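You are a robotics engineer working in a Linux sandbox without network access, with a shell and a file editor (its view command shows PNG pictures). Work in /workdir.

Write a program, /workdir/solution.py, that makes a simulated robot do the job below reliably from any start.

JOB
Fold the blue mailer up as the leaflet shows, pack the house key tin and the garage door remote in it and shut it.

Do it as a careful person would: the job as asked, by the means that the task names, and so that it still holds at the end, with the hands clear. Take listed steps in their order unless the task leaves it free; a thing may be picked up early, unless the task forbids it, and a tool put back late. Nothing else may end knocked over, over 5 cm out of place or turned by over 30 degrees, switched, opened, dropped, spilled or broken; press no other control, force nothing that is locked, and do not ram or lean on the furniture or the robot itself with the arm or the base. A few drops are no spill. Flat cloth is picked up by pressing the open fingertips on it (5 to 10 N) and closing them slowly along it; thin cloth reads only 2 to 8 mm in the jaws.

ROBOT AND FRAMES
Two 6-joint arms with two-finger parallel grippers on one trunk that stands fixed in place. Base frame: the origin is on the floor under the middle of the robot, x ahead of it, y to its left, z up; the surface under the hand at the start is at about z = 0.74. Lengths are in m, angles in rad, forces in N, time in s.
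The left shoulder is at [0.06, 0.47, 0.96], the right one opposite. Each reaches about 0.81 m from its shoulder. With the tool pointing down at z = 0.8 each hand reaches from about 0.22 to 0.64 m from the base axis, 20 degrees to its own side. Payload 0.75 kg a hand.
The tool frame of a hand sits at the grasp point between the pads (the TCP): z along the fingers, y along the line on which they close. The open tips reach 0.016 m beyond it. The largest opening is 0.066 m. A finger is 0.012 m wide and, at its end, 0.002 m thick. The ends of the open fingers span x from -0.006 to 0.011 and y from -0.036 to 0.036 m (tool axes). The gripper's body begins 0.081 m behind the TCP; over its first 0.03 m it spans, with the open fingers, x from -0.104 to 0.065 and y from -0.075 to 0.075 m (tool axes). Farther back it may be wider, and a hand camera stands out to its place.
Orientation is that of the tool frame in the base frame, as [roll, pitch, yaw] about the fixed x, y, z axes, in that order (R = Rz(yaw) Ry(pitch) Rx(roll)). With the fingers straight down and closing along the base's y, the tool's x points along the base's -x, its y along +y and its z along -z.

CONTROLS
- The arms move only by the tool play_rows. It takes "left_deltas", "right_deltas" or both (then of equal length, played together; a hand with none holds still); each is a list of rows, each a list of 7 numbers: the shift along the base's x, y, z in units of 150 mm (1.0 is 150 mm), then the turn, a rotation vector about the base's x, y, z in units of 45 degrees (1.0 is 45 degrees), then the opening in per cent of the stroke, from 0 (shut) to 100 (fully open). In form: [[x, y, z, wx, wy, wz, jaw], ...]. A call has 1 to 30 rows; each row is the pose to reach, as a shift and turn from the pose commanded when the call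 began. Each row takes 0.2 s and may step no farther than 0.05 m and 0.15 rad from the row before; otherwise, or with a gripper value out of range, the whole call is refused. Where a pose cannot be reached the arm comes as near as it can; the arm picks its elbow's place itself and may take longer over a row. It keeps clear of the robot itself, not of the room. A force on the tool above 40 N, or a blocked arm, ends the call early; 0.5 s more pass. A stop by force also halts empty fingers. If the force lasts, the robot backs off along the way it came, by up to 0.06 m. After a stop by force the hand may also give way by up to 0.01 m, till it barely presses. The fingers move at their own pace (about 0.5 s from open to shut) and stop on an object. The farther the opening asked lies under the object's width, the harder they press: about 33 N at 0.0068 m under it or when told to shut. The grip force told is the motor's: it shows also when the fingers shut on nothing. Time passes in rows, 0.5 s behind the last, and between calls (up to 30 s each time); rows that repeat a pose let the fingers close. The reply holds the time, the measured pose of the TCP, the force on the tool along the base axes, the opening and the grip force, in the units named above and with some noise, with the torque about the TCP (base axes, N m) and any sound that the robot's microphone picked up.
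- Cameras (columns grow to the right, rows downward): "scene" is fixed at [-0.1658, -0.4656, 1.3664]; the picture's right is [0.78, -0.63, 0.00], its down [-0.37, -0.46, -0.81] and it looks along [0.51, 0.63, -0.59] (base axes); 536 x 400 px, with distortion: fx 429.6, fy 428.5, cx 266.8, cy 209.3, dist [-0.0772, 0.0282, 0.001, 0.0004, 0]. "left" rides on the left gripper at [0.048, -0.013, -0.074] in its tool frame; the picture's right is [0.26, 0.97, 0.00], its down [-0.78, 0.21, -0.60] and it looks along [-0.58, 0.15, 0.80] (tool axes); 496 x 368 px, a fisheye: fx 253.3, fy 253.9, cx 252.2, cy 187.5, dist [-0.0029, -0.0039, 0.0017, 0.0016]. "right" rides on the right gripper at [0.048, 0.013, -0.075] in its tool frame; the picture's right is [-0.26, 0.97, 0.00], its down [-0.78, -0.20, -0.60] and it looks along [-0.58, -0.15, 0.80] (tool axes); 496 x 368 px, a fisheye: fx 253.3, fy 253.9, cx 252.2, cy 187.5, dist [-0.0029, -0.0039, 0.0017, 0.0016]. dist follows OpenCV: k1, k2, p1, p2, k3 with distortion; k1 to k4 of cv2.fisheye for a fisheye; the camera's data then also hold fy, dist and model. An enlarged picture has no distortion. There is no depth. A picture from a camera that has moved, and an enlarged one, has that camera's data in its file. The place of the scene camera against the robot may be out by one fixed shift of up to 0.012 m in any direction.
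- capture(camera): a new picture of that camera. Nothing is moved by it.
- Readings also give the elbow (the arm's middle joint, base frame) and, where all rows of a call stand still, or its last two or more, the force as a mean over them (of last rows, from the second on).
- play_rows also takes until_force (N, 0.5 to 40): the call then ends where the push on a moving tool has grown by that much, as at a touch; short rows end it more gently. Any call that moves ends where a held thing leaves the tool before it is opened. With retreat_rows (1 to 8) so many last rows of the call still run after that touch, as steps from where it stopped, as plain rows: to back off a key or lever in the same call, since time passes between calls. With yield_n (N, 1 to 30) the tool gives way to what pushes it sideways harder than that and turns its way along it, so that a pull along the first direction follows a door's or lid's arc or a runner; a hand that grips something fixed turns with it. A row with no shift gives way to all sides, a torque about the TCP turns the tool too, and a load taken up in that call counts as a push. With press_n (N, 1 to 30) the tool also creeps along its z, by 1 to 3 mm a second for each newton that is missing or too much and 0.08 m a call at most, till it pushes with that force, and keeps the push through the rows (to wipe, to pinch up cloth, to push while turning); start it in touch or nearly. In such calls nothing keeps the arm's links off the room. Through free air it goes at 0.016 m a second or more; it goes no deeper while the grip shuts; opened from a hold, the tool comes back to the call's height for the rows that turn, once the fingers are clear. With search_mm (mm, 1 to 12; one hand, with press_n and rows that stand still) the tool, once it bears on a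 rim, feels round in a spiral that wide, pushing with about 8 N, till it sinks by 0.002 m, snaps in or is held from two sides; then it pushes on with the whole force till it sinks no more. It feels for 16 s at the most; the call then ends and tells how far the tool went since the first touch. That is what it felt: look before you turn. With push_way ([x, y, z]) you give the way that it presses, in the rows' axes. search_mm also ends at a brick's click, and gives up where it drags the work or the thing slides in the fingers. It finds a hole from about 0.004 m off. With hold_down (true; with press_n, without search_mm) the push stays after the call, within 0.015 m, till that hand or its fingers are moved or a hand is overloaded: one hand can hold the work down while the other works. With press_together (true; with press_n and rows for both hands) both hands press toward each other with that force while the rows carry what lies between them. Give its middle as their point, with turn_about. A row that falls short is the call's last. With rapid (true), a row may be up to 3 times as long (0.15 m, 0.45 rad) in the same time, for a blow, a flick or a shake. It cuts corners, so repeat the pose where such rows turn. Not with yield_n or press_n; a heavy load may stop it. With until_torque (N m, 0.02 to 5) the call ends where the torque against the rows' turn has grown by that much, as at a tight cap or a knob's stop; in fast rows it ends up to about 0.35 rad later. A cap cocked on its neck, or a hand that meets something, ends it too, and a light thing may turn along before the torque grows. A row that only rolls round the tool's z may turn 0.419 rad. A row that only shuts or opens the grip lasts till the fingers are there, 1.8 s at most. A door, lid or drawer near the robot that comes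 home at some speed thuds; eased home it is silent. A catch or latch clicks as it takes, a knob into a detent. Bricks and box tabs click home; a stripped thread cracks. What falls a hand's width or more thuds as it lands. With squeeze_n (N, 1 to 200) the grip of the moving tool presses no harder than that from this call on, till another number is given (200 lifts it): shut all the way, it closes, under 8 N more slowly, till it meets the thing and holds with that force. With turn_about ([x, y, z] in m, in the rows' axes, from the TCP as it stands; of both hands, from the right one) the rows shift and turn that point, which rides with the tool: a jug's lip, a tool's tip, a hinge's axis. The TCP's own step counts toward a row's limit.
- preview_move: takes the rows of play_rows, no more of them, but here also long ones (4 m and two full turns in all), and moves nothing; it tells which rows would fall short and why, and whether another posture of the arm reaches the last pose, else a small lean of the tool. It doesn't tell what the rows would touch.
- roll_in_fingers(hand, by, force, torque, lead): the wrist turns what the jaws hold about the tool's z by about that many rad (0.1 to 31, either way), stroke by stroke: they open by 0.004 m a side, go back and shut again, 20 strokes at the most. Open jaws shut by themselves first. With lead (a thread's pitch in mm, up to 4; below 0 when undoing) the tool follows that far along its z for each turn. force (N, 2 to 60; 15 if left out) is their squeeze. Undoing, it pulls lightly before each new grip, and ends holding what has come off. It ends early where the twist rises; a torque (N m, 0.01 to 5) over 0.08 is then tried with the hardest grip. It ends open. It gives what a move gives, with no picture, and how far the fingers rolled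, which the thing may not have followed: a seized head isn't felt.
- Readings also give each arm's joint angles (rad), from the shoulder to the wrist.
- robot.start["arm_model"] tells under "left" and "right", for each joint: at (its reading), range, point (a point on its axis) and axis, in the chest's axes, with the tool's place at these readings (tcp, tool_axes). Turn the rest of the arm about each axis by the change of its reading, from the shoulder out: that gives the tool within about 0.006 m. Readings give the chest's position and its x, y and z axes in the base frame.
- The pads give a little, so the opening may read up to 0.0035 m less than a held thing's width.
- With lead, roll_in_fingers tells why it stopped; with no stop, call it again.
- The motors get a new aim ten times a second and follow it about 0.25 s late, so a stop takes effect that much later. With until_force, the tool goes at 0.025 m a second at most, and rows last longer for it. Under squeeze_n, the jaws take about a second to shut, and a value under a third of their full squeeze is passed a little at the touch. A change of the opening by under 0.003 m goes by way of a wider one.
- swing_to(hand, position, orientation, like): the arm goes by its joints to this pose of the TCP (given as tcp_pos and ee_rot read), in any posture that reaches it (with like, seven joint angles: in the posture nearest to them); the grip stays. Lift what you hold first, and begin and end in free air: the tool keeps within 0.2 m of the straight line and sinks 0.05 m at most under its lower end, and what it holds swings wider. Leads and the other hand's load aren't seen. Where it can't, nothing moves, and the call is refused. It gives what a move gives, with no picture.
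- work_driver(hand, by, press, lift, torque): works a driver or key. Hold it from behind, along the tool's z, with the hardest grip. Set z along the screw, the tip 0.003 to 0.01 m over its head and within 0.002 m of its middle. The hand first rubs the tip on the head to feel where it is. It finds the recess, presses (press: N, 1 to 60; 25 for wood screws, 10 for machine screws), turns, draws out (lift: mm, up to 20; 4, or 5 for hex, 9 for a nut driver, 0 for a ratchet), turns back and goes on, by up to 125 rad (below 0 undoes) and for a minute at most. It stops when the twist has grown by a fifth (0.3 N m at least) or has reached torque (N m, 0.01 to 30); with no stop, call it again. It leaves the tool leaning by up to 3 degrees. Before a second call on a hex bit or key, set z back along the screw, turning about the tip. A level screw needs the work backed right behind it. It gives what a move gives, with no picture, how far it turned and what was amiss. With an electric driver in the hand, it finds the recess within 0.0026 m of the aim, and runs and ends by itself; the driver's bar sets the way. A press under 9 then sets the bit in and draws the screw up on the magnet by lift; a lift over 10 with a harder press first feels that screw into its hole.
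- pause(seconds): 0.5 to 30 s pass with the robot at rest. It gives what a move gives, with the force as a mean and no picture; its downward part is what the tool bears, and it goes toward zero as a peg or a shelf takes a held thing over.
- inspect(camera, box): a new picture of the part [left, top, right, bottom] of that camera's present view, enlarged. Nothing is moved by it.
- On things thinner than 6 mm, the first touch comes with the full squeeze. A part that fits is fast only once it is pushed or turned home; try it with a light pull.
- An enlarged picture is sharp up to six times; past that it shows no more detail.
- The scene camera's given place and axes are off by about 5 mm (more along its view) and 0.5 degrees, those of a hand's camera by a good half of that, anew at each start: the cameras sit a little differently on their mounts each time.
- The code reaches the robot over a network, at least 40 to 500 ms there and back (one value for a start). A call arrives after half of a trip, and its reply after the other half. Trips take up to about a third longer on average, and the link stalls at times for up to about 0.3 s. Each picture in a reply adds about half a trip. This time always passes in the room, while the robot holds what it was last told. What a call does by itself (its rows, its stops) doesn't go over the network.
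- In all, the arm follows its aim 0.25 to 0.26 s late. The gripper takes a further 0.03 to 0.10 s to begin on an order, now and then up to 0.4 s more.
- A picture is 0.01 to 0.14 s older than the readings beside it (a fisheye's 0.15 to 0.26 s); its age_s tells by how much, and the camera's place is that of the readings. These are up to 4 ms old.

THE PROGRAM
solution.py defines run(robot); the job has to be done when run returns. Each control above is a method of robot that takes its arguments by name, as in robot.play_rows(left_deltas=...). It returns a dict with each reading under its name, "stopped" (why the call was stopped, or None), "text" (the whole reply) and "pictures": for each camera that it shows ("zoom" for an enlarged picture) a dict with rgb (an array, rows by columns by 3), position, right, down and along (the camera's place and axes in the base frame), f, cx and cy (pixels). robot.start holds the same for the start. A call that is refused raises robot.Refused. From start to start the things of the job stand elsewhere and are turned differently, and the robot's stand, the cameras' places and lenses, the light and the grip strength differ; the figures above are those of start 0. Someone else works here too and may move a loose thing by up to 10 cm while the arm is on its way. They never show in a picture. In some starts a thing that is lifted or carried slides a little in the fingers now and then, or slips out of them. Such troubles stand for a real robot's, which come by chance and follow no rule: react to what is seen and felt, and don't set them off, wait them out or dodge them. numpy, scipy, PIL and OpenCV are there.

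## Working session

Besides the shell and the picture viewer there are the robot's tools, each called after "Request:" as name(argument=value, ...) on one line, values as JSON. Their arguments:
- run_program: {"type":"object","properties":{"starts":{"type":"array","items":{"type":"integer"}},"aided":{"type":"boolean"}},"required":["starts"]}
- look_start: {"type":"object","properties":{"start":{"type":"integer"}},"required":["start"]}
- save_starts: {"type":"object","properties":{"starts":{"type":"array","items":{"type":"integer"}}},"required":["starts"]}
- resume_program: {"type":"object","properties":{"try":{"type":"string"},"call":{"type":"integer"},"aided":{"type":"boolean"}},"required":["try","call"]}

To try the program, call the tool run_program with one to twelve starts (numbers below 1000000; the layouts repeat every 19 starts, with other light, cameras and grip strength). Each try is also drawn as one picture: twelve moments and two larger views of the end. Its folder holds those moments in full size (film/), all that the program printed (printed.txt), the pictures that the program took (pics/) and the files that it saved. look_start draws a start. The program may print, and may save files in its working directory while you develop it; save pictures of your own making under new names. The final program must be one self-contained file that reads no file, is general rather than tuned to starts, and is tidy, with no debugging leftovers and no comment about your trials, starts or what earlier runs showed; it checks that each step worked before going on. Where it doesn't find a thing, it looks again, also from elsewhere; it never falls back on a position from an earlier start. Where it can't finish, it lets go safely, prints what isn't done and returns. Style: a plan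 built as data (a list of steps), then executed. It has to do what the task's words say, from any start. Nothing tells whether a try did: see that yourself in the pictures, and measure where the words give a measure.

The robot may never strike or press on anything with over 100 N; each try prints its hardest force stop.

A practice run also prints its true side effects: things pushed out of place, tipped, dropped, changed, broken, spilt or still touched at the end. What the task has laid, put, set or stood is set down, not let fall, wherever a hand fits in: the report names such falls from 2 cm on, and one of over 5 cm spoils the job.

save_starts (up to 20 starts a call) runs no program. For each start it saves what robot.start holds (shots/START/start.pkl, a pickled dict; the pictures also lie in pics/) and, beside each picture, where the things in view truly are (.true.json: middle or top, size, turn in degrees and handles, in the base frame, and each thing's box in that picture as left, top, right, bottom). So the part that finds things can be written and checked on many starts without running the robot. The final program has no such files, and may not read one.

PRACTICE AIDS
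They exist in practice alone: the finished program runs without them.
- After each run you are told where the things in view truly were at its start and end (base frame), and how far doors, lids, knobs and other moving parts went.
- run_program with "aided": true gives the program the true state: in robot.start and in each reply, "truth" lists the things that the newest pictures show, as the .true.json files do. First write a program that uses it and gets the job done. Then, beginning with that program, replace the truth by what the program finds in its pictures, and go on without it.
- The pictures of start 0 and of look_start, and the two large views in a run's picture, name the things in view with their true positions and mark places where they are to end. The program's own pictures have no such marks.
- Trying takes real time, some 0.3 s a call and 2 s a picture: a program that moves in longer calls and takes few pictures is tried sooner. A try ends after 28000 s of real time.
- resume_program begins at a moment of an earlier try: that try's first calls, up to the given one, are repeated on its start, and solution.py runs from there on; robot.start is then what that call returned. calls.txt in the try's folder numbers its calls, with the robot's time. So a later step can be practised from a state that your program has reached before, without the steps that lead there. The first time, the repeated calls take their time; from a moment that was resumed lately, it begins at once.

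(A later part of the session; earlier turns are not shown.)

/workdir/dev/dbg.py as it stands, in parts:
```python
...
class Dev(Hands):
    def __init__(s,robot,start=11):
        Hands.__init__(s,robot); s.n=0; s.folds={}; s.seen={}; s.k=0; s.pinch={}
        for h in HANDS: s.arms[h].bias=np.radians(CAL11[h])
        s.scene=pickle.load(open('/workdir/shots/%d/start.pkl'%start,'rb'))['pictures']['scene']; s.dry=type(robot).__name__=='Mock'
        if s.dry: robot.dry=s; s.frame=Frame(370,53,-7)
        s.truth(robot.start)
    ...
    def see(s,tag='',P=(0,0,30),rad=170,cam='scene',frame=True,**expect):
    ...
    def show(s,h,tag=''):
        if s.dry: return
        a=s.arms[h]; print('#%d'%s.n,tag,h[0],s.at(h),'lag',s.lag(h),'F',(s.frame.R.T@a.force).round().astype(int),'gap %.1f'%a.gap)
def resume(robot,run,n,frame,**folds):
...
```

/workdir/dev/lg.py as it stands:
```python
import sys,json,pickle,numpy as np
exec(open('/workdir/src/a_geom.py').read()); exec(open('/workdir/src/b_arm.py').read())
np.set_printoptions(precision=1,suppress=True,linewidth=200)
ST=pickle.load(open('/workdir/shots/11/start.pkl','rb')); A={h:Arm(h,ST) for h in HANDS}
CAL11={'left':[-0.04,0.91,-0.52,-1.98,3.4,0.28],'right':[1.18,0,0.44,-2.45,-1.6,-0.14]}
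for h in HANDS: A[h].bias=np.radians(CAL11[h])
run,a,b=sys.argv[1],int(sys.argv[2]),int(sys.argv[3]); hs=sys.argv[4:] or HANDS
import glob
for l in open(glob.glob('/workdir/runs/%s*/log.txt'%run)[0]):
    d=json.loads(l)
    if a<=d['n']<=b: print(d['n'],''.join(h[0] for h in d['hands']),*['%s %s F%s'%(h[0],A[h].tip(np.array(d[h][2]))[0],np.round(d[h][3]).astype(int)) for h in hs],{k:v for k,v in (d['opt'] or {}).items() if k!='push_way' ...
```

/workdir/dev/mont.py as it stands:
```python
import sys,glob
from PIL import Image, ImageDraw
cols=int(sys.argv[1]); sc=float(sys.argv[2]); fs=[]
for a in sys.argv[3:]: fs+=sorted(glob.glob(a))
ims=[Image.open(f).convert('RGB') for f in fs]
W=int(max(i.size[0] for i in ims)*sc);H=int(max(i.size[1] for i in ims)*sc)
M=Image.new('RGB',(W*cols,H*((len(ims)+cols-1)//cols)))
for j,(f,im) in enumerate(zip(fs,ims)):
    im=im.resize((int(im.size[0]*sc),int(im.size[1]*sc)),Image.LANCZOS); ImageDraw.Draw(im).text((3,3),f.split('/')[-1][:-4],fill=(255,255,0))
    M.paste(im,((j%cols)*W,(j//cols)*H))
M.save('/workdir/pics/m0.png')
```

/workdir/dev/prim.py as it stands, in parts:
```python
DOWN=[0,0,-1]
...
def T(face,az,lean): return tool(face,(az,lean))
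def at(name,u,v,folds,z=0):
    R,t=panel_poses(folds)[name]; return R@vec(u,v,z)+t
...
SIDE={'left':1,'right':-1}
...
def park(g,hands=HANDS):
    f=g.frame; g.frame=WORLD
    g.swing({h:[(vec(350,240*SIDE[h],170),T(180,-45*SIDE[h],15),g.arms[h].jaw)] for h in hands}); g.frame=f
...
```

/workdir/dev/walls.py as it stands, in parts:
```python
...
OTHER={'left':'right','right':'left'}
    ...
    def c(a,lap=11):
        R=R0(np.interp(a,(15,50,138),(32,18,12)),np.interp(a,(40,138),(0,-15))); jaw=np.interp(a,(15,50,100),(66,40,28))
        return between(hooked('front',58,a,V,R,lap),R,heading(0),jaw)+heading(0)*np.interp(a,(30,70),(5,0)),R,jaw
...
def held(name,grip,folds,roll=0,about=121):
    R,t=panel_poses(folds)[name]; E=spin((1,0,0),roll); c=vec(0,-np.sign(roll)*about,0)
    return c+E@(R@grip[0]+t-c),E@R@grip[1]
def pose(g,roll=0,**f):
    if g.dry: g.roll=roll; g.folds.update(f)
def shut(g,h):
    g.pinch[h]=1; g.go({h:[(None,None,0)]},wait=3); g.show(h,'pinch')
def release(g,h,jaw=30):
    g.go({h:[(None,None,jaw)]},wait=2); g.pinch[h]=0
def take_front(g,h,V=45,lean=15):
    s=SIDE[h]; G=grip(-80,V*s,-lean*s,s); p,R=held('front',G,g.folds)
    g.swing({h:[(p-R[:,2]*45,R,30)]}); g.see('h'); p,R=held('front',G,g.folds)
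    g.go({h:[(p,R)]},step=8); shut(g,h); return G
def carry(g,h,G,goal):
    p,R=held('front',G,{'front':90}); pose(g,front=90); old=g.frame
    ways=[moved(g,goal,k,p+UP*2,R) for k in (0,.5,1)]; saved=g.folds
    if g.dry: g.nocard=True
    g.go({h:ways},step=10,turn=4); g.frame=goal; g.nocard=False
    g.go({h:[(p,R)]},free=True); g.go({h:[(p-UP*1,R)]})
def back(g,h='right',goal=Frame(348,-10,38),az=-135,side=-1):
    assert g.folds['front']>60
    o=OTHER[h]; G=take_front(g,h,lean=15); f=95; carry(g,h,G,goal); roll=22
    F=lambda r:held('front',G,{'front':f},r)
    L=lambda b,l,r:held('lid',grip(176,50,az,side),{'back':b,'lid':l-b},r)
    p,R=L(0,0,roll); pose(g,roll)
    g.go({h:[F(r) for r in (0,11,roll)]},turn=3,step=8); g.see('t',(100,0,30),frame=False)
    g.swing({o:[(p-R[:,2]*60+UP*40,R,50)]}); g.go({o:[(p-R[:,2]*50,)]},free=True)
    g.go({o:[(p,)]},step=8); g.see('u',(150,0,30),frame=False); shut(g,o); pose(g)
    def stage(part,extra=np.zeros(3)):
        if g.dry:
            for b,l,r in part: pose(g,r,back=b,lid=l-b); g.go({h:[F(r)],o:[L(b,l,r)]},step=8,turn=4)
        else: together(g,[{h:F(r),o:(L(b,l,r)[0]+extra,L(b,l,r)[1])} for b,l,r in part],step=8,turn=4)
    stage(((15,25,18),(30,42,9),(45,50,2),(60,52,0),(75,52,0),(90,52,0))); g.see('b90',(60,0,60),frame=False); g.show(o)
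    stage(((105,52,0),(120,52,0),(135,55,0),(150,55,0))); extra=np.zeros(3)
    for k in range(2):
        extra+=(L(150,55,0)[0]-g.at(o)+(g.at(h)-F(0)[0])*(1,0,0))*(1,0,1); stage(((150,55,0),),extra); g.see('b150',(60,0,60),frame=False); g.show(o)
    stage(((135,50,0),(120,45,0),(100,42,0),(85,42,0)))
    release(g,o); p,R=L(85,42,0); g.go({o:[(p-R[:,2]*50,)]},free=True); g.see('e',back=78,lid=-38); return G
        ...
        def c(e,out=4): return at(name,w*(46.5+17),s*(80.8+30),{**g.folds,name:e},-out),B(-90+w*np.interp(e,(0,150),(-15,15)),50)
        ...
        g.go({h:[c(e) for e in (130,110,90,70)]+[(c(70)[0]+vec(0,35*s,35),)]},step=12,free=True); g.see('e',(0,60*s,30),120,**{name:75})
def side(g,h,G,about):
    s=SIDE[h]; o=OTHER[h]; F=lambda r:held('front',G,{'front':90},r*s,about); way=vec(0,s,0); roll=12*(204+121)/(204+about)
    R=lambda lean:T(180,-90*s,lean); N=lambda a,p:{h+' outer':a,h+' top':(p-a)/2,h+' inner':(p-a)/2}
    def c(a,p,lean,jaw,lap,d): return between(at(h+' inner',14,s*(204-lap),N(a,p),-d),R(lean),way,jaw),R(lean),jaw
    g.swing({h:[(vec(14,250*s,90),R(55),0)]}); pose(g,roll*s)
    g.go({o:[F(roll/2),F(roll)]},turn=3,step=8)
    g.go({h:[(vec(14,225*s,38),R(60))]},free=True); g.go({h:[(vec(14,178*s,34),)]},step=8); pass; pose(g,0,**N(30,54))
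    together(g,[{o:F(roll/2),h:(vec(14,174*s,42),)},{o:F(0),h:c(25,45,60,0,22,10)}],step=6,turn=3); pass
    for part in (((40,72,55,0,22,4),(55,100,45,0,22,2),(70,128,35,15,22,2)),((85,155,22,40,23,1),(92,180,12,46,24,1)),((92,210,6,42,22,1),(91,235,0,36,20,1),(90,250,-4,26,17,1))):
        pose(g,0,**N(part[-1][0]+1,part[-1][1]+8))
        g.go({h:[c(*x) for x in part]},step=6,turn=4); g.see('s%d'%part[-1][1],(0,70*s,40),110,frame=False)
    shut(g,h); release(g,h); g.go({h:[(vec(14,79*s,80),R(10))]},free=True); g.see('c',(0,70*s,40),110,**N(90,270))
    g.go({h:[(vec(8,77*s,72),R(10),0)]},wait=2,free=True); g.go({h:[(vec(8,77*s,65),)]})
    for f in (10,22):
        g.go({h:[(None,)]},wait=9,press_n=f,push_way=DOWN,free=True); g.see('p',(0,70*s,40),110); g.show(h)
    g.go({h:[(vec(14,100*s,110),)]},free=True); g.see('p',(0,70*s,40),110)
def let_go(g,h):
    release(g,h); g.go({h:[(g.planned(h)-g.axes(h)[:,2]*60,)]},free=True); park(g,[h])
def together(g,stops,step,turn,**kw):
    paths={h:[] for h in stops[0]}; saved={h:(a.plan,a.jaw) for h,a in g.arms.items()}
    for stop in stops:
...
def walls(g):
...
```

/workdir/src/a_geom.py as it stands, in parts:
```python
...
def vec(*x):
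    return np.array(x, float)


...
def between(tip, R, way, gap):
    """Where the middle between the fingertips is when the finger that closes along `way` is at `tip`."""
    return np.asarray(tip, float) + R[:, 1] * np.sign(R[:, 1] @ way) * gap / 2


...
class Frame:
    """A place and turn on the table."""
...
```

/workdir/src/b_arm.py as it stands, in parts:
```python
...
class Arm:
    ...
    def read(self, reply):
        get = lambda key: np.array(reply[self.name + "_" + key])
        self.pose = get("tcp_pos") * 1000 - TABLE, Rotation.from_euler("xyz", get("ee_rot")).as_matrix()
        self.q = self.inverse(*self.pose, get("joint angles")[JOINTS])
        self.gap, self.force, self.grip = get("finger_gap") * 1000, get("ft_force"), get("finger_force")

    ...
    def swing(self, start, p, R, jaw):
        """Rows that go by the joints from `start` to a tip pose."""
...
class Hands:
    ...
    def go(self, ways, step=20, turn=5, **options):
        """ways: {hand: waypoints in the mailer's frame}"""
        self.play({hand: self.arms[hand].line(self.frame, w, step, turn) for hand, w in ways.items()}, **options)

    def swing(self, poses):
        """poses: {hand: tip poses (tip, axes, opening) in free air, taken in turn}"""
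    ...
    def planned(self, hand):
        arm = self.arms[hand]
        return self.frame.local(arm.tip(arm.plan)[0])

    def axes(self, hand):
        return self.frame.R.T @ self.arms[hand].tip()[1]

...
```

View /workdir/pics/m0.png

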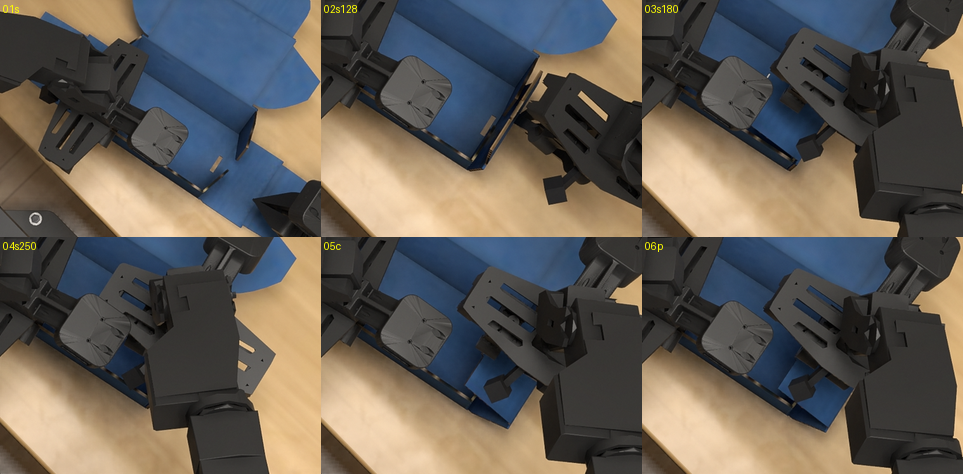

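```bash
cd /workdir; grep -oihE ".{50}(sound|heard|microph|click|thud).{60}" runs/05[678]*/texts.txt | sort | uniq -c | sort -rn | head -5; grep -m1 "^#128" -A0 runs/057_start11/texts.txt | cut -c1-900; python3 -c "
import pickle
s=pickle.load(open('shots/11/start.pkl','rb')); print(s.keys())"
```

```text
#128 t: 228.1
dict_keys(['stopped', 'text', 't', 'left_tcp_pos', 'left_ee_rot', 'left_ft_force', 'left_moment', 'left_finger_gap', 'left_finger_force', 'left_joint angles', 'left_elbow', 'right_tcp_pos', 'right_ee_rot', 'right_ft_force', 'right_moment', 'right_finger_gap', 'right_finger_force', 'right_joint angles', 'right_elbow', 'chest position', 'chest axes', 'pictures', 'arm_model'])
```

```bash
cd /workdir
python3 - <<'E'
s=open('/workdir/dev/walls.py').read()
a=s.index("    for part in (((40,72"); b=s.index("def let_go")
s=s[:a]+'''    for part in (((40,72,55,0,22,4),(55,100,45,0,22,2),(70,128,35,15,22,2),(85,155,22,40,23,1),(92,180,12,46,24,1)),((92,210,6,42,22,1),(91,235,0,36,18,1),(90,250,-5,27,13,1))):
        pose(g,0,**N(part[-1][0]+1,part[-1][1]+8))
        g.go({h:[c(*x) for x in part]},step=6,turn=4); g.see('s%d'%part[-1][1],(0,70*s,40),110,frame=False)
    shut(g,h); P=vec(14,77*s,g.planned(h)[2]); pose(g,0,**N(90,270)); g.pinch[h]=1
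    for lean in (6,0,-8):
        g.go({h:[(P+vec(0,2*s*(lean<=0),-2*(lean<0)),R(lean))]},turn=2,wait=1); g.see('k%d'%lean,(0,70*s,40),110,frame=False); g.show(h)
    g.go({h:[(None,R(-2),20)]},wait=2); g.pinch[h]=0; g.see('o',(0,70*s,40),110,frame=False)
    g.go({h:[(vec(14,79*s,80),R(10),30)]},free=True); g.see('c',(0,70*s,40),110,**N(90,270))
    g.go({h:[(vec(8,77*s,72),R(10),0)]},wait=2,free=True); g.go({h:[(vec(8,77*s,65),)]})
    for f in (10,22):
        g.go({h:[(None,)]},wait=9,press_n=f,push_way=DOWN,free=True); g.see('p',(0,70*s,40),110); g.show(h)
    g.go({h:[(vec(14,100*s,110),)]},free=True); g.see('p',(0,70*s,40),110)
'''+s[b:]
s=s.replace("def take_front(g,h,V=45,lean=15)","def take_front(g,h,V=40,lean=28)").replace("G=take_front(g,h,lean=15)","G=take_front(g,h,45,15)")
open('/workdir/dev/walls.py','w').write(s)
E
cat > dev/t.py <<'E'
def run(robot):
    g=resume(robot,56,112,(382,-9,11),front=90,back=65,lid=-43,left_front_ear=72,right_front_ear=75,left_back_ear=72,right_back_ear=72); g.arms['left'].jaw=0; g.arms['right'].jaw=0; g.pinch['left']=1; g.see('s',rad=140)
    release(g,'left'); g.go({'left':[(g.planned('left')-g.axes('left')[:,2]*45,)]},free=True); G=take_front(g,'left'); carry(g,'left',G,Frame(375,-10,10)); g.see('m')
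    side(g,'right',G,121); park(g,['right'])
    let_go(g,'left'); G=take_front(g,'right'); carry(g,'right',G,Frame(375,10,-10)); g.see('m'); side(g,'left',G,84); park(g,['left']); let_go(g,'right'); g.see('end',rad=130)
E
./mk dev/prim.py dev/walls.py dev/t.py; python3 dev/dry.py | cut -c1-260
```

```text
#10 side:547 (5 rows)  l q[  52   29  113   87   14 -107] q5min 14 
#13 side:549 (5 rows)  l q[ 55  33 103  34  19 -52] q5min 14 
#16 side:552 (8 rows)  r.finger/RBE=3@8
#21 side:556 (4 rows)  r.finger/RBE=3@1 r.finger/RO=4@1
#45 side:552 (8 rows)  l.finger/LBE=3@7
#50 side:556 (4 rows)  l.finger/LBE=3@1 l.finger/LO=4@1
#53 side:558 (1 rows)  l.bar/r.d405=3@1
#54 side:560 (10 rows)  l.bar/r.d405=3@1
#55 side:560 (10 rows)  l.bar/r.d405=3@7
time 113 s, 60 calls
```

```bash
cd /workdir; sed -i 's/V=40,lean=28/V=50,lean=22/; s/vec(8,77\*s,72),R(10)/vec(8,77*s,72),R(14)/' dev/walls.py; ./mk dev/prim.py dev/walls.py dev/t.py; python3 dev/dry.py | cut -c1-260
```

```text
#10 side:547 (5 rows)  l q[ 53  28 111  59  14 -79] q5min 14 
#13 side:549 (6 rows)  l q[ 56  33 100  21  25 -40] q5min 15 
#16 side:552 (8 rows)  r.finger/RBE=3@8
#20 side:555 (6 rows)  l.d405/r.wrist=3@6
#21 side:556 (4 rows)  r.finger/RBE=3@1 r.finger/RO=4@1
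#33 take_front:506 (6 rows)  r.finger/RI=4@6
#45 side:552 (8 rows)  l.finger/LBE=3@7
#49 side:555 (6 rows)  l.wrist/r.d405=2@6
#50 side:556 (4 rows)  l.finger/LBE=3@1 l.finger/LO=4@1
#58 release:502 (3 rows)  r.finger/RI=4@1
time 113 s, 60 calls
```

```bash
cd /workdir; sed -i 's/V=50,lean=22/V=50,lean=26/' dev/walls.py; ./mk dev/prim.py dev/walls.py dev/t.py; python3 dev/dry.py | cut -c1-260
```

```text
#10 side:547 (4 rows)  l q[  52   28  114   80   14 -101] q5min 14 
#13 side:549 (6 rows)  l q[ 55  32 103  30  20 -49] q5min 14 
#16 side:552 (8 rows)  r.finger/RBE=3@8
#21 side:556 (4 rows)  r.finger/RBE=3@1 r.finger/RO=4@1
#33 take_front:506 (6 rows)  r.finger/RT=3@5 r.finger/RI=4@6
#45 side:552 (8 rows)  l.finger/LBE=3@7
#50 side:556 (4 rows)  l.finger/LBE=3@1 l.finger/LO=4@1
#58 release:502 (3 rows)  r.finger/RT=4@1 r.finger/RI=4@1
time 113 s, 60 calls
```

Request:
resume_program(try="runs/056_start11", call=112, aided=true)

```text
start 11: the program ran to its end; ended at 331 s after 86 calls; force stops 0; side effects: none; picture: runs/059_start11/film.png
truly, at the start (base frame, m): blue mailer middle [0.37, 0.053, 0.741], turned -97.0 degrees; house key tin middle [0.443, 0.358, 0.748], turned 157.0 degrees; blue mailer inside top [0.373, 0.052, 0.743], turned -97.0 degrees; garage door remote middle [0.381, -0.262, 0.748], turned -5.0 degrees; blue mailer right wall top middle [0.353, -0.091, 0.741], turned to -0.0 degrees (shut 90.0, open 0.0); blue mailer right outer wall middle [0.356, -0.059, 0.741], turned to -0.0 degrees (shut 90.0, open 0.0); blue mailer right inner wall middle [0.349, -0.122, 0.741], turned to -0.0 degrees (shut 90.0, open 0.0); blue mailer right front ear middle [0.284, -0.038, 0.741], turned to -0.0 degrees (shut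 90.0, open 0.0); blue mailer right back ear middle [0.431, -0.055, 0.741], turned to 0.0 degrees (shut 90.0, open 0.0); blue mailer front wall middle [0.295, 0.062, 0.741], turned to 0.0 degrees (shut 90.0, open 0.0); blue mailer back wall middle [0.445, 0.044, 0.741], turned to -0.0 degrees (shut 90.0, open 0.0); blue mailer right lid wing middle [0.507, -0.057, 0.741], turned to 0.0 degrees (shut 90.0, open 0.0); blue mailer lid middle [0.518, 0.035, 0.741], turned to -0.0 degrees (shut 90.0, open 0.0); blue mailer left front ear middle [0.308, 0.161, 0.741], turned to -0.0 degrees (shut 90.0, open 0.0); blue mailer left outer wall middle [0.383, 0.164, 0.741], turned to -0.0 degrees (shut 90.0, open 0.0); blue mailer left wall top middle [0.387, 0.197, 0.741], turned to -0.0 degrees (shut 90.0, open 0.0)
truly, at the end (base frame, m): blue mailer middle [0.372, -0.001, 0.741], turned -100.0 degrees; house key tin middle [0.443, 0.358, 0.748], turned 157.0 degrees; blue mailer inside top [0.376, -0.001, 0.743], turned -100.0 degrees; garage door remote middle [0.381, -0.262, 0.748], turned -5.0 degrees; blue mailer left inner wall middle [0.4, 0.163, 0.773], turned to -0.5 degrees (shut 90.0, open 0.0); blue mailer right wall top middle [0.359, -0.08, 0.799], turned to 93.9 degrees (shut 90.0, open 0.0); blue mailer left wall top middle [0.396, 0.141, 0.751], turned to 38.1 degrees (shut 90.0, open 0.0); blue mailer right lid wing middle [0.465, -0.11, 0.812], turned to 1.0 degrees (shut 90.0, open 0.0); blue mailer left front ear middle [0.359, 0.089, 0.769], turned to 72.0 degrees (shut 90.0, open 0.0); blue mailer right outer wall middle [0.358, -0.083, 0.771], turned to 89.5 degrees (shut 90.0, open 0.0); blue mailer right back ear middle [0.397, -0.086, 0.774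], turned to 89.2 degrees (shut 90.0, open 0.0); blue mailer right inner wall middle [0.36, -0.076, 0.771], turned to 85.4 degrees (shut 90.0, open 0.0); blue mailer left outer wall middle [0.391, 0.11, 0.745], turned to 6.8 degrees (shut 90.0, open 0.0); blue mailer right front ear middle [0.333, -0.075, 0.769], turned to 89.4 degrees (shut 90.0, open 0.0); blue mailer left back ear middle [0.428, 0.082, 0.773], turned to 57.4 degrees (shut 90.0, open 0.0); blue mailer left lid wing middle [0.496, 0.073, 0.811], turned to 1.0 degrees (shut 90.0, open 0.0)
truly, parts that move: blue mailer right wall top turns from 90 (shut) to 0 (open) degrees: -0 at the start, -0 to 96.5 on the way, 93.9 at the end; blue mailer right outer wall turns from 90 (shut) to 0 (open) degrees: -0 at the start, -0 to 90.4 on the way, 89.5 at the end; blue mailer right inner wall turns from 90 (shut) to 0 (open) degrees: -0 at the start, -0 to 119.8 on the way, 85.4 at the end; blue mailer right front ear turns from 90 (shut) to 0 (open) degrees: -0 at the start, -0 to 90 on the way, 89.4 at the end; blue mailer right back ear turns from 90 (shut) to 0 (open) degrees: 0 at the start, 0 to 90.1 on the way, 89.2 at the end; blue mailer front wall turns from 90 (shut) to 0 (open) degrees: 0 at the start, 0 to 90.3 on the way, 89.4 at the end; blue mailer back wall turns from 90 (shut) to 0 (open) degrees: -0 at the start, -0 to 67.9 on the way, 67.8 at the end; blue mailer right lid wing turns from 90 (shut) to 0 (open) degrees: 0 at the start, 0 to 1.1 on the way, 1 at the end
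#113 01s back=66 LBE=74 RBE=70 @382,-9,11
#117 02h front=87 @382,-9,11
#119 pinch l [-49.4  48.2  35.6] lag [-1.3 -1.8  0.6] F [0 2 1] gap 1.9
#123 03m front=90 @380,-8,10 tilt 1
#131 04s180 RBE=90 RFE=90 RI=11 RO=90 RT=72 @388,-4,11
#133 05s250 RI=65 RO=89 RT=96 @388,-5,11
#134 pinch r [ 16.8 -77.8  23.1] lag [ 2.8 -4.8  0.3] F [-4 -6  7] gap 8.8
#136 06k6 RI=120 RO=90 RT=60 @388,-5,11
#136  r [ 14.6 -77.8  23. ] lag [ 0.6 -0.8  0.2] F [6 6 0] gap 8.6
#138 07k0 RI=112 RT=68 @387,-7,10
#138  r [ 13.1 -79.6  23. ] lag [-0.9 -0.6  0.2] F [-6 -2  2] gap 8.2
#140 08k-8 RI=102 RT=78 @388,-6,11
#140  r [ 15.  -79.2  22.6] lag [ 1.  -0.2  1.8] F [-4 -4  6] gap 9.4
#142 09o  @387,-6,11
#144 10c  @387,-6,11
   SOUND 147  1.0, 0.0], [-0.0001, 0.0, 1.0]] heard: click
#148 11p RI=98 RT=81 @387,-6,11
#148  r [ 12.1 -71.5  54.5] lag [0. 0. 0.] F [0 1 9] gap 0.0
#150 12p RI=85 RT=95 @387,-6,11
#150  r [ 15.7 -63.7  45.1] lag [0. 0. 0.] F [-5  0 21] gap 0.0
#152 13p RT=94 @386,-11,9 tilt 1
#158 14h LI=1 lid=-46 @386,-10,9
#160 pinch r [-46.6 -48.7  35. ] lag [-0.   1.3  0. ] F [-2 -2  3] gap 1.8
#164 15m  @374,9,-10 tilt 1
#172 16s180 front=89 LFE=72 LO=8 LT=39 LW=1 @376,9,-10
#174 17s250 back=68 LBE=67 LI=-0 @377,8,-11
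#175 pinch l [11.3 75.8 20.4] lag [-2.7  2.8 -2.4] F [-3  2  1] gap 0.1
#177 18k6 LBE=56 @377,8,-11
#177  l [11.7 82.8 15.5] lag [-2.3  5.8 -7.3] F [ 5 -3 -2] gap 0.1
#179 19k0 LBE=57 @377,8,-11
#179  l [12.6 83.5 20.5] lag [-1.4  4.5 -2.3] F [-3  3  1] gap 0.1
#181 20k-8  @377,9,-11
#181  l [12.7 82.6 18.3] lag [-1.3  3.6 -2.5] F [-4  4  1] gap 0.1
#183 21o LBE=53 @377,9,-11
#185 22c LBE=57 @377,9,-11
#189 23p  @377,9,-11
#189  l [ 9.5 73.6 39. ] lag [0. 0. 0.] F [0 0 1] gap 0.1
#191 24p LBE=40 @378,7,-12
#191  l [ 8.6 73.1 -0.4] lag [0. 0. 0.] F [-10   9  25] gap 0.1
#193 25p LBE=57 @377,9,-11
#198 26end  @372,-1,-10
```

```bash
cd /workdir; python3 dev/mont.py 4 0.55 runs/059_start11/10c.png runs/059_start11/11p.png runs/059_start11/12p.png runs/059_start11/13p.png runs/059_start11/15m.png runs/059_start11/16s180.png runs/059_start11/17s250.png runs/059_start11/26end.png; python3 dev/lg.py 059 162 171
```

```text
162 r l [351.3 240.6 176.8] F[ 2 -1 -2] r [319.7 -32.3  36. ] F[1 0 0] 
163 r l [351.2 240.6 176.8] F[ 2 -2 -1] r [319.4 -29.9  35.4] F[-2 -2  4] 
165 l l [431.1 250.4  89. ] F[-3  0  1] r [320.  -29.7  35.4] F[-1 -1  4] 
166 r l [432.3 250.3  89.3] F[-3  0  2] r [319.3 -40.3  42.4] F[ 2  4 -1] 
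167 l l [425.7 228.   37.2] F[-4  0  2] r [319.4 -40.6  42.4] F[ 2  3 -2] 
168 l l [417.3 181.3  32.3] F[-3  1  2] r [319.5 -41.   42. ] F[ 1  4 -1] 
169 rl l [412.6 179.3  41.9] F[ 3  0 -5] r [320.2 -30.6  35.3] F[-3 -4  4] 
170 l l [399.2  77.3  63.2] F[-4  4  0] r [320.3 -29.8  35.3] F[-1 -2  4] 
171 l l [399.8  75.8  58.8] F[-3  3  1] r [320.4 -29.7  35.3] F[-2 -3  6] 
```

View /workdir/pics/m0.png

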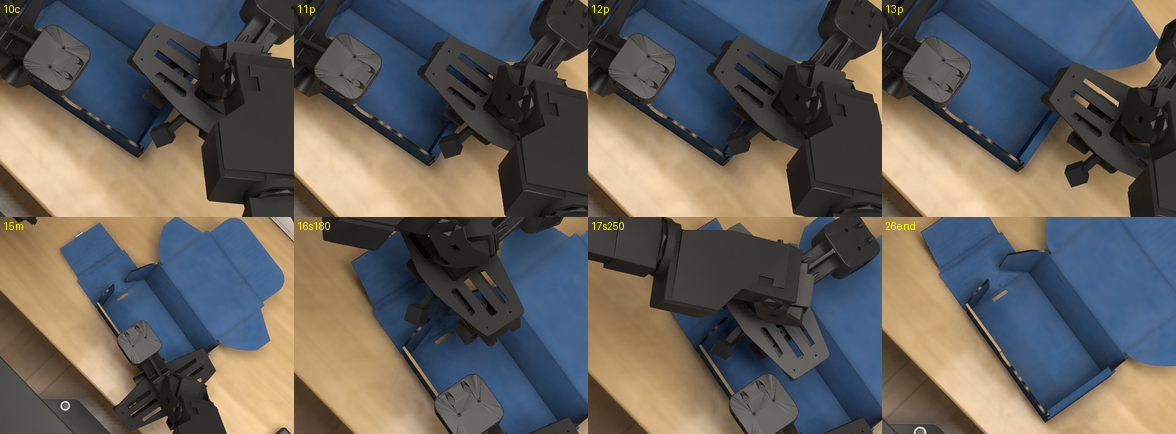

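```bash
cd /workdir
python3 - <<'E'
s=open('/workdir/dev/walls.py').read()
a=s.index("def side("); b=s.index("def let_go")
s=s[:a]+'''def side(g,h,G,about):
    s=SIDE[h]; o=OTHER[h]; F=lambda r:held('front',G,{'front':90},r*s,about); way=vec(0,s,0); roll=24*(204+84)/(204+about)
    R=lambda lean:T(180,-90*s,lean); N=lambda a,p:{h+' outer':a,h+' top':(p-a)/2,h+' inner':(p-a)/2}
    def c(a,p,lean,jaw,lap,d): return between(at(h+' inner',14,s*(204-lap),N(a,p),-d),R(lean),way,jaw),R(lean),jaw
    g.swing({h:[(vec(14,245*s,100),R(70),0)]}); pose(g,roll*s)
    g.go({o:[F(roll/2),F(roll)]},turn=3,step=8); g.see('r',(0,70*s,40),150,frame=False)
    g.go({h:[(vec(14,225*s,72),R(72))]},free=True); g.go({h:[(vec(14,158*s,68),)]},step=10); pose(g,0,**N(50,52))
    together(g,[{o:F(roll/2),h:(vec(14,154*s,72),)},{o:F(0),h:c(46,50,70,0,26,3)}],step=6,turn=3); g.see('u',(0,70*s,40),150,frame=False)
    for part in (((60,65,60,0,25,2),(75,80,48,0,24,2),(88,97,36,12,23,2),(90,125,28,30,23,1),(91,155,20,42,23,1),(92,180,12,46,24,1)),((92,210,6,42,22,1),(91,235,0,36,18,1),(90,250,-5,27,13,1))):
        pose(g,0,**N(part[-1][0]+1,part[-1][1]+8))
        g.go({h:[c(*x) for x in part]},step=6,turn=4); g.see('s%d'%part[-1][1],(0,70*s,40),110,frame=False)
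    shut(g,h); P=vec(14,77*s,g.planned(h)[2]); pose(g,0,**N(90,270)); g.pinch[h]=1
    for lean in (5,-8):
        g.go({h:[(P+vec(0,2*s*(lean<=0),-2*(lean<0)),R(lean))]},turn=2,wait=1); g.see('k%d'%lean,(0,70*s,40),110,frame=False); g.show(h)
    g.go({h:[(None,R(-2),22)]},wait=2); g.pinch[h]=0
    g.go({h:[(vec(14,79*s,80),R(6),26),(vec(8,68*s,82),R(55),0)]},free=True); g.see('c',(0,70*s,40),110,**N(90,270))
    g.go({h:[(vec(8,66*s,66),)]},step=8)
    g.go({h:[(None,)]},wait=9,press_n=12,push_way=DOWN,free=True); g.see('p',(0,70*s,40),110); g.show(h)
    g.go({h:[(vec(14,100*s,110),)]},free=True)
'''+s[b:]
s=s.replace("V=50,lean=26","V=48,lean=24")
open('/workdir/dev/walls.py','w').write(s)
E
./mk dev/prim.py dev/walls.py dev/t.py; python3 dev/dry.py | cut -c1-260
```

```text
#10 side:547 (8 rows)  l q[  50   27  120  110   19 -132] q5min 14 
#13 side:549 (8 rows)  l q[ 55  32 101  25  23 -44] q5min 14 
#15 side:552 (8 rows)  r.finger/RBE=3@5
#19 side:556 (4 rows)  r.finger/RBE=3@1 r.finger/RO=3@1
#29 take_front:506 (6 rows)  r.finger/RT=3@6
#40 side:552 (8 rows)  l.finger/LBE=3@8
#43 side:555 (8 rows)  l.wrist/r.d405=3@8
#44 side:556 (4 rows)  l.finger/LBE=3@1 l.finger/LO=3@1
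#50 release:502 (3 rows)  r.finger/RT=3@1
time 108 s, 52 calls
```

Request:
resume_program(try="runs/056_start11", call=112, aided=true)

```text
start 11: the program crashed; ended at 237 s after 21 calls; force stops 0; side effects: vases holder tipped; vases tube0 tipped; vases tube1 tipped; vases tube2 tipped; vases holder was pushed out of place; keybox is still touched; picture: runs/060_start11/film.png
truly, at the start (base frame, m): blue mailer middle [0.37, 0.053, 0.741], turned -97.0 degrees; house key tin middle [0.443, 0.358, 0.748], turned 157.0 degrees; blue mailer inside top [0.373, 0.052, 0.743], turned -97.0 degrees; garage door remote middle [0.381, -0.262, 0.748], turned -5.0 degrees; blue mailer right wall top middle [0.353, -0.091, 0.741], turned to -0.0 degrees (shut 90.0, open 0.0); blue mailer right outer wall middle [0.356, -0.059, 0.741], turned to -0.0 degrees (shut 90.0, open 0.0); blue mailer right inner wall middle [0.349, -0.122, 0.741], turned to -0.0 degrees (shut 90.0, open 0.0); blue mailer right front ear middle [0.284, -0.038, 0.741], turned to -0.0 degrees (shut 90.0, open 0.0); blue mailer right back ear middle [0.431, -0.055, 0.741], turned to 0.0 degrees (shut 90.0, open 0.0); blue mailer front wall middle [0.295, 0.062, 0.741], turned to 0.0 degrees (shut 90.0, open 0.0); blue mailer back wall middle [0.445, 0.044, 0.741], turned to -0.0 degrees (shut 90.0, open 0.0); blue mailer right lid wing middle [0.507, -0.057, 0.741], turned to 0.0 degrees (shut 90.0, open 0.0); blue mailer lid middle [0.518, 0.035, 0.741], turned to -0.0 degrees (shut 90.0, open 0.0); blue mailer left front ear middle [0.308, 0.161, 0.741], turned to -0.0 degrees (shut 90.0, open 0.0); blue mailer left outer wall middle [0.383, 0.164, 0.741], turned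 to -0.0 degrees (shut 90.0, open 0.0); blue mailer left wall top middle [0.387, 0.197, 0.741], turned to -0.0 degrees (shut 90.0, open 0.0)
truly, at the end (base frame, m): blue mailer middle [0.392, -0.005, 0.741], turned -78.0 degrees; house key tin middle [0.443, 0.358, 0.748], turned 157.0 degrees; blue mailer inside top [0.396, -0.004, 0.743], turned -78.0 degrees; garage door remote middle [0.369, -0.261, 0.748], turned -6.0 degrees; blue mailer right inner wall middle [0.407, -0.073, 0.773], turned to 79.3 degrees (shut 90.0, open 0.0); blue mailer right front ear middle [0.383, -0.089, 0.769], turned to 89.3 degrees (shut 90.0, open 0.0); blue mailer right outer wall middle [0.41, -0.087, 0.771], turned to 88.8 degrees (shut 90.0, open 0.0); blue mailer right wall top middle [0.409, -0.084, 0.8], turned to 85.5 degrees (shut 90.0, open 0.0); blue mailer left front ear middle [0.347, 0.074, 0.769], turned to 71.9 degrees (shut 90.0, open 0.0); blue mailer right back ear middle [0.447, -0.075, 0.775], turned to 88.8 degrees (shut 90.0, open 0.0); blue mailer front wall middle [0.347, -0.014, 0.77], turned to 89.8 degrees (shut 90.0, open 0.0); blue mailer left outer wall middle [0.369, 0.105, 0.742], turned to 0.7 degrees (shut 90.0, open 0.0); blue mailer left back ear middle [0.414, 0.087, 0.774], turned to 73.7 degrees (shut 90.0, open 0.0); blue mailer back wall middle [0.449, 0.007, 0.768], turned to 65.9 degrees (shut 90.0, open 0.0); blue mailer left wall top middle [0.362, 0.137, 0.742], turned to 1.2 degrees (shut 90.0, open 0.0); blue mailer right lid wing middle [0.521, -0.072, 0.81], turned to 1.1 degrees (shut 90.0, open 0.0)
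truly, parts that move: blue mailer right wall top turns from 90 (shut) to 0 (open) degrees: -0 at the start, -0 to 97.4 on the way, 85.5 at the end; blue mailer right outer wall turns from 90 (shut) to 0 (open) degrees: -0 at the start, -0 to 90.1 on the way, 88.8 at the end; blue mailer right inner wall turns from 90 (shut) to 0 (open) degrees: -0 at the start, -0 to 79.5 on the way, 79.3 at the end; blue mailer right front ear turns from 90 (shut) to 0 (open) degrees: -0 at the start, -0 to 89.6 on the way, 89.3 at the end; blue mailer right back ear turns from 90 (shut) to 0 (open) degrees: 0 at the start, 0 to 89.6 on the way, 88.8 at the end; blue mailer front wall turns from 90 (shut) to 0 (open) degrees: 0 at the start, 0 to 90.3 on the way, 89.8 at the end; blue mailer back wall turns from 90 (shut) to 0 (open) degrees: -0 at the start, -0 to 66.6 on the way, 65.9 at the end; blue mailer right lid wing turns from 90 (shut) to 0 (open) degrees: 0 at the start, 0 to 1.1 on the way, 1.1 at the end
#113 01s back=66 LBE=74 RBE=70 @382,-9,11
#117 02h front=87 @382,-9,11
#119 pinch l [-49.7  47.   36.2] lag [-1.6 -1.   1.2] F [-1  5  1] gap 1.9
#123 03m front=90 @381,-9,10
#126 04r LI=4 LO=10 LT=5 LW=1 @388,3,11 tilt 20
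#130 05u front=87 LI=1 LO=1 LT=1 RFE=76 RI=6 RO=29 RT=8 @392,-7,12 tilt 2
#132 06s180 front=89 RBE=90 RFE=90 RI=27 RO=90 RT=97 @392,-4,12
Traceback (most recent call last):
  File "solution.py", line 587, in run
    side(g,'right',G,121); park(g,['right'])
    ~~~~^^^^^^^^^^^^^^^^^
  File "solution.py", line 552, in side
    g.go({h:[c(*x) for x in part]},step=6,turn=4); g.see('s%d'%part[-1][1],(0,70*s,40),110,frame=False)
    ~~~~^^^^^^^^^^^^^^^^^^^^^^^^^^^^^^^^^^^^^^^^^
  File "solution.py", line 293, in go
    self.play({hand: self.arms[hand].line(self.frame, w, step, turn) for hand, w in ways.items()}, **options)
    ~~~~~~~~~^^^^^^^^^^^^^^^^^^^^^^^^^^^^^^^^^^^^^^^^^^^^^^^^^^^^^^^^^^^^^^^^^^^^^^^^^^^^^^^^^^^^^^^^^^^^^^^^
  File "solution.py", line 285, in play
    raise Trouble(reply["stopped"])
<run_path>.Trouble: stopped in row 8 (right hand): the held thing left the tool; the commanded pose is now the measured one
```

View /workdir/runs/060_start11/film.png

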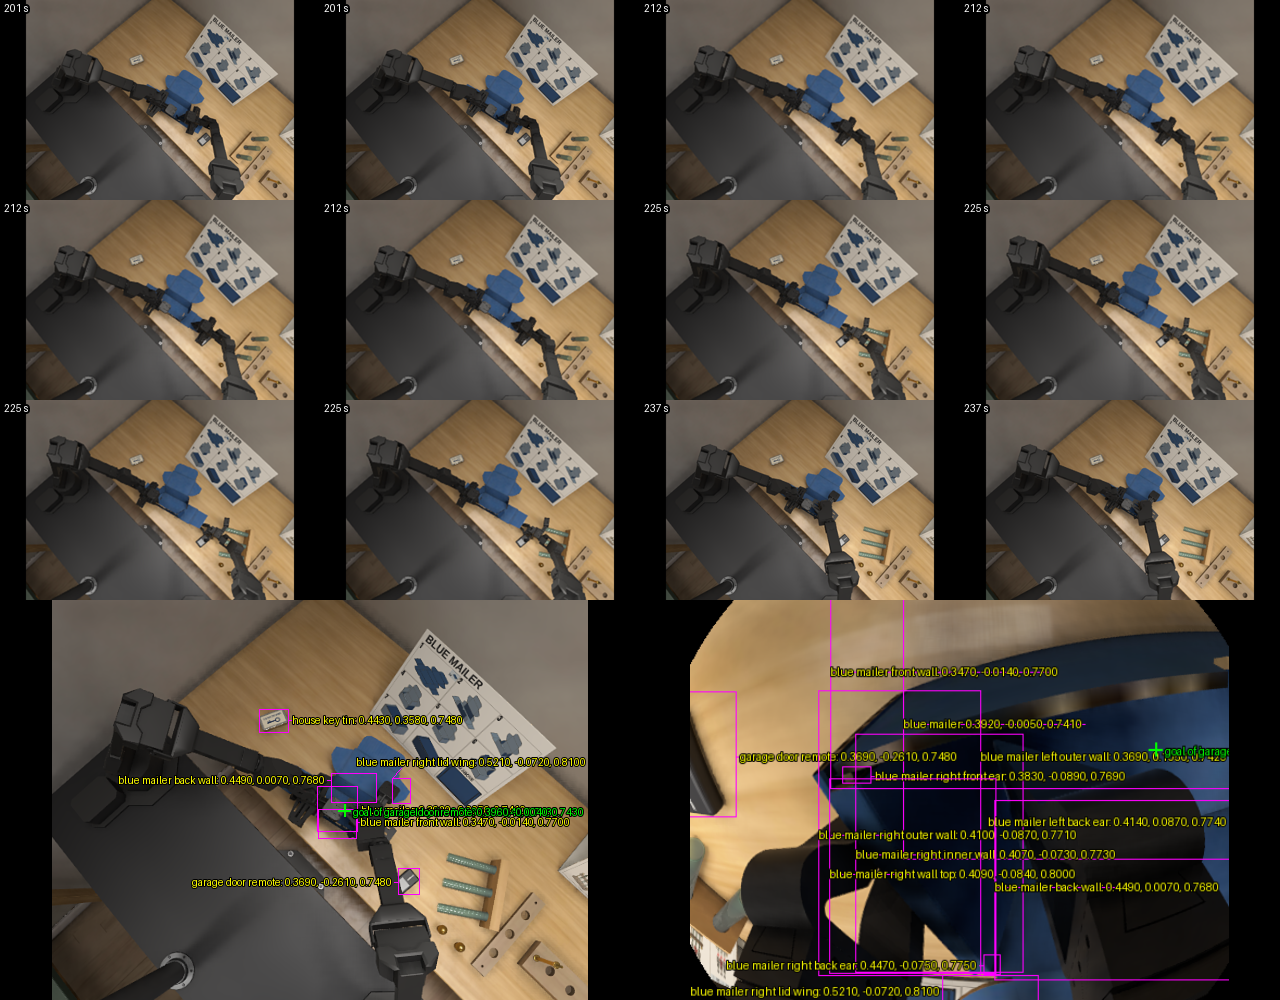

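```bash
cd /workdir; python3 - <<'E'
import json,glob,collections
for n in range(19):
    seen={}
    for f in glob.glob('shots/%d/pics/*.true.json'%n):
        d=json.load(open(f)); d=d if isinstance(d,list) else d.get('things',d.get('truth'))
        for t in d:
            if 'mailer' not in t['name']: seen[t['name']]=t
    print(n,'; '.join('%s %s%s'%(k.replace('garage door ','').replace('house key ',''),[round(x*1000) for x in t.get('centre',t.get('top',[0]))[:2]],'' if k in('house key tin','garage door remote') else [round(x*1000) for x in t.get('size',[])]) for k,t in seen.items()))
E
```

```text
0 tin [435, 400]; remote [293, -230]
1 tin [474, 298]; remote [366, -280]
2 tin [391, 442]; remote [477, -295]
3 tin [369, 321]; remote [376, -262]
4 tin [447, 299]; remote [399, -260]
5 tin [419, 461]; remote [348, -242]
6 tin [483, 463]; remote [527, -255]
7 tin [491, 293]; remote [457, -238]
8 tin [505, 338]; remote [447, -245]
9 tin [365, 396]; remote [459, -233]
10 tin [368, 359]; remote [395, -259]
11 tin [443, 358]; remote [381, -262]
12 tin [396, 360]; remote [354, -279]
13 tin [436, 322]; remote [429, -267]
14 tin [389, 427]; remote [373, -275]
15 tin [394, 427]; remote [449, -241]
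16 tin [452, 313]; remote [322, -259]
17 tin [507, 364]; remote [357, -316]
18 tin [368, 341]; remote [382, -226]
```

```bash
cd /workdir; python3 - <<'E'
from PIL import Image,ImageDraw
import glob
M=Image.new('RGB',(5*322,4*240))
for n in range(19):
    im=Image.open(glob.glob('shots/%d/pics/*scene.png'%n)[0]).convert('RGB').resize((322,240),Image.LANCZOS); ImageDraw.Draw(im).text((3,3),str(n),fill=(255,255,0)); M.paste(im,(n%5*322,n//5*240))
M.save('pics/m0.png')
E
```

```text
(no output)
```

View /workdir/pics/m0.png

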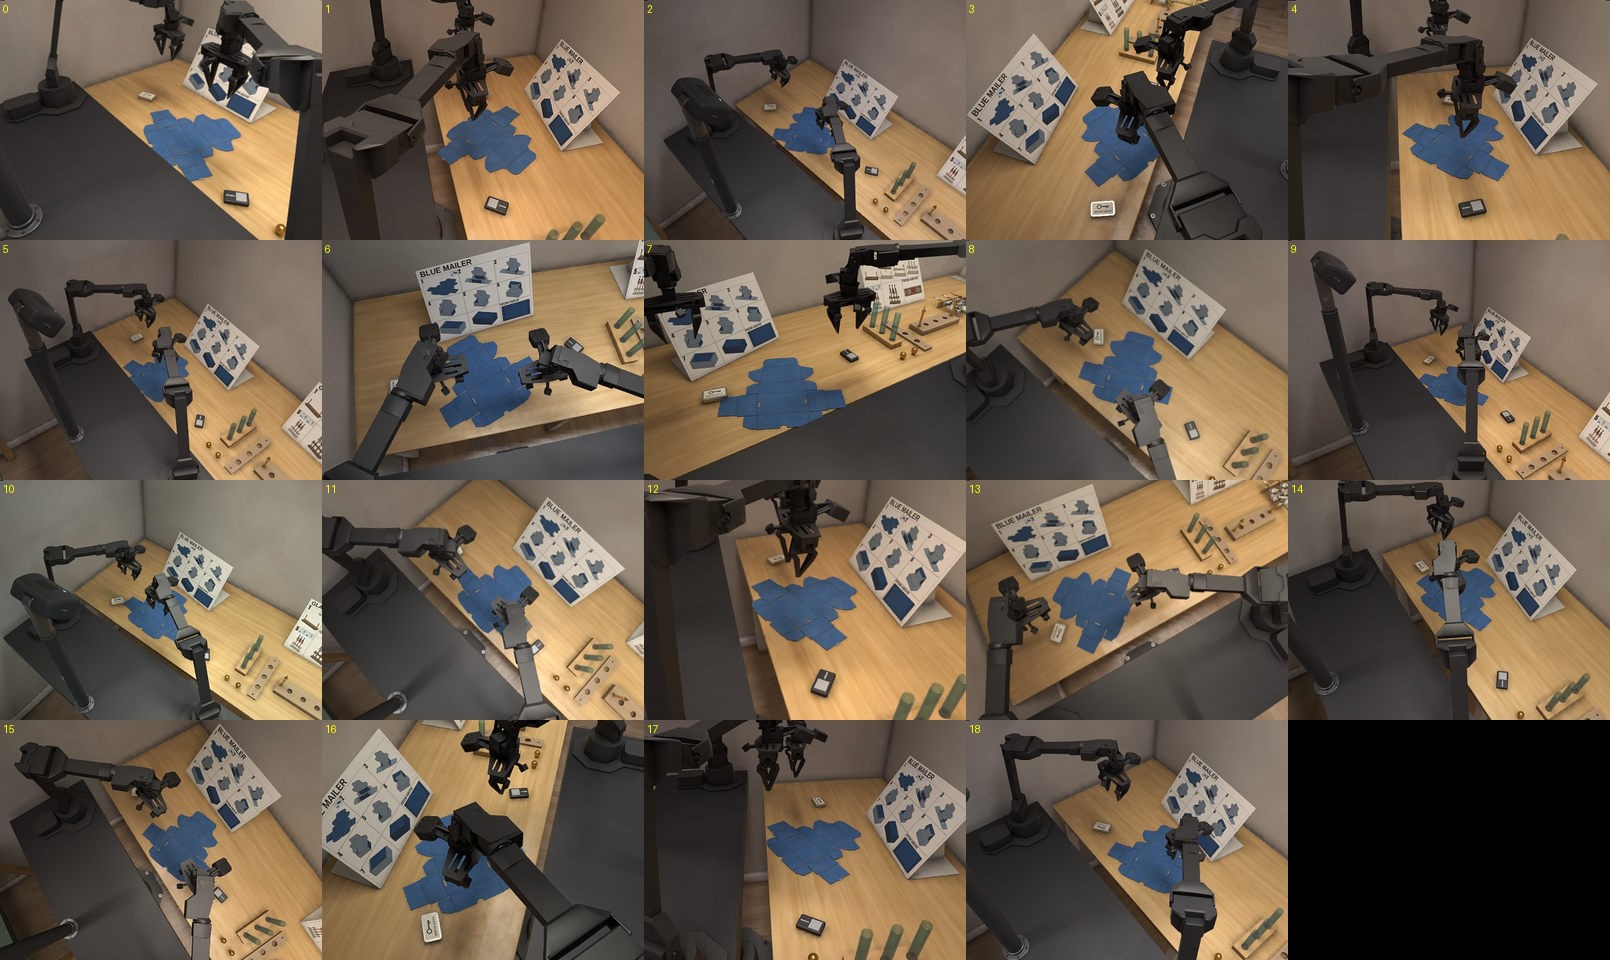

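```bash
cd /workdir; cat > /tmp/v.py <<'E'
import pickle,numpy as np,cv2
from PIL import Image,ImageDraw
ims=[]
for n in (2,5,6,7,8,9,10,11,13,14,15,18):
    c=pickle.load(open('shots/%d/start.pkl'%n,'rb'))['pictures']['scene']
    X,Y=np.meshgrid(np.arange(700,200,-2.),np.arange(-200,-700,-2.),indexing='ij'); P=np.stack([X,Y,X*0+755],-1)/1000
    d=(P-c['position'])@np.array([c['right'],c['down'],c['along']]).T
    uv=cv2.projectPoints(d.reshape(-1,3),np.zeros(3),np.zeros(3),np.array([[c['f'],0,c['cx']],[0,c['fy'],c['cy']],[0,0,1]]),np.array(c['dist'],float))[0].reshape(*X.shape,2).astype('f4')
    o=cv2.remap(c['rgb'],uv[...,0],uv[...,1],cv2.INTER_LINEAR)
    for y in (-400,-500): o[::4,(-200-y)//2]=(255,0,0)
    for x in (400,500): o[(700-x)//2,::4]=(255,0,0)
    cv2.putText(o,'%d cam %s'%(n,np.round(np.array(c['position'])*1000-[0,0,755]).astype(int)),(2,12),0,.4,(255,255,0)); ims.append(o)
Image.fromarray(np.vstack([np.hstack(ims[:6]),np.hstack(ims[6:])])).save('pics/m0.png')
E
python3 /tmp/v.py
```

```text
(no output)
```

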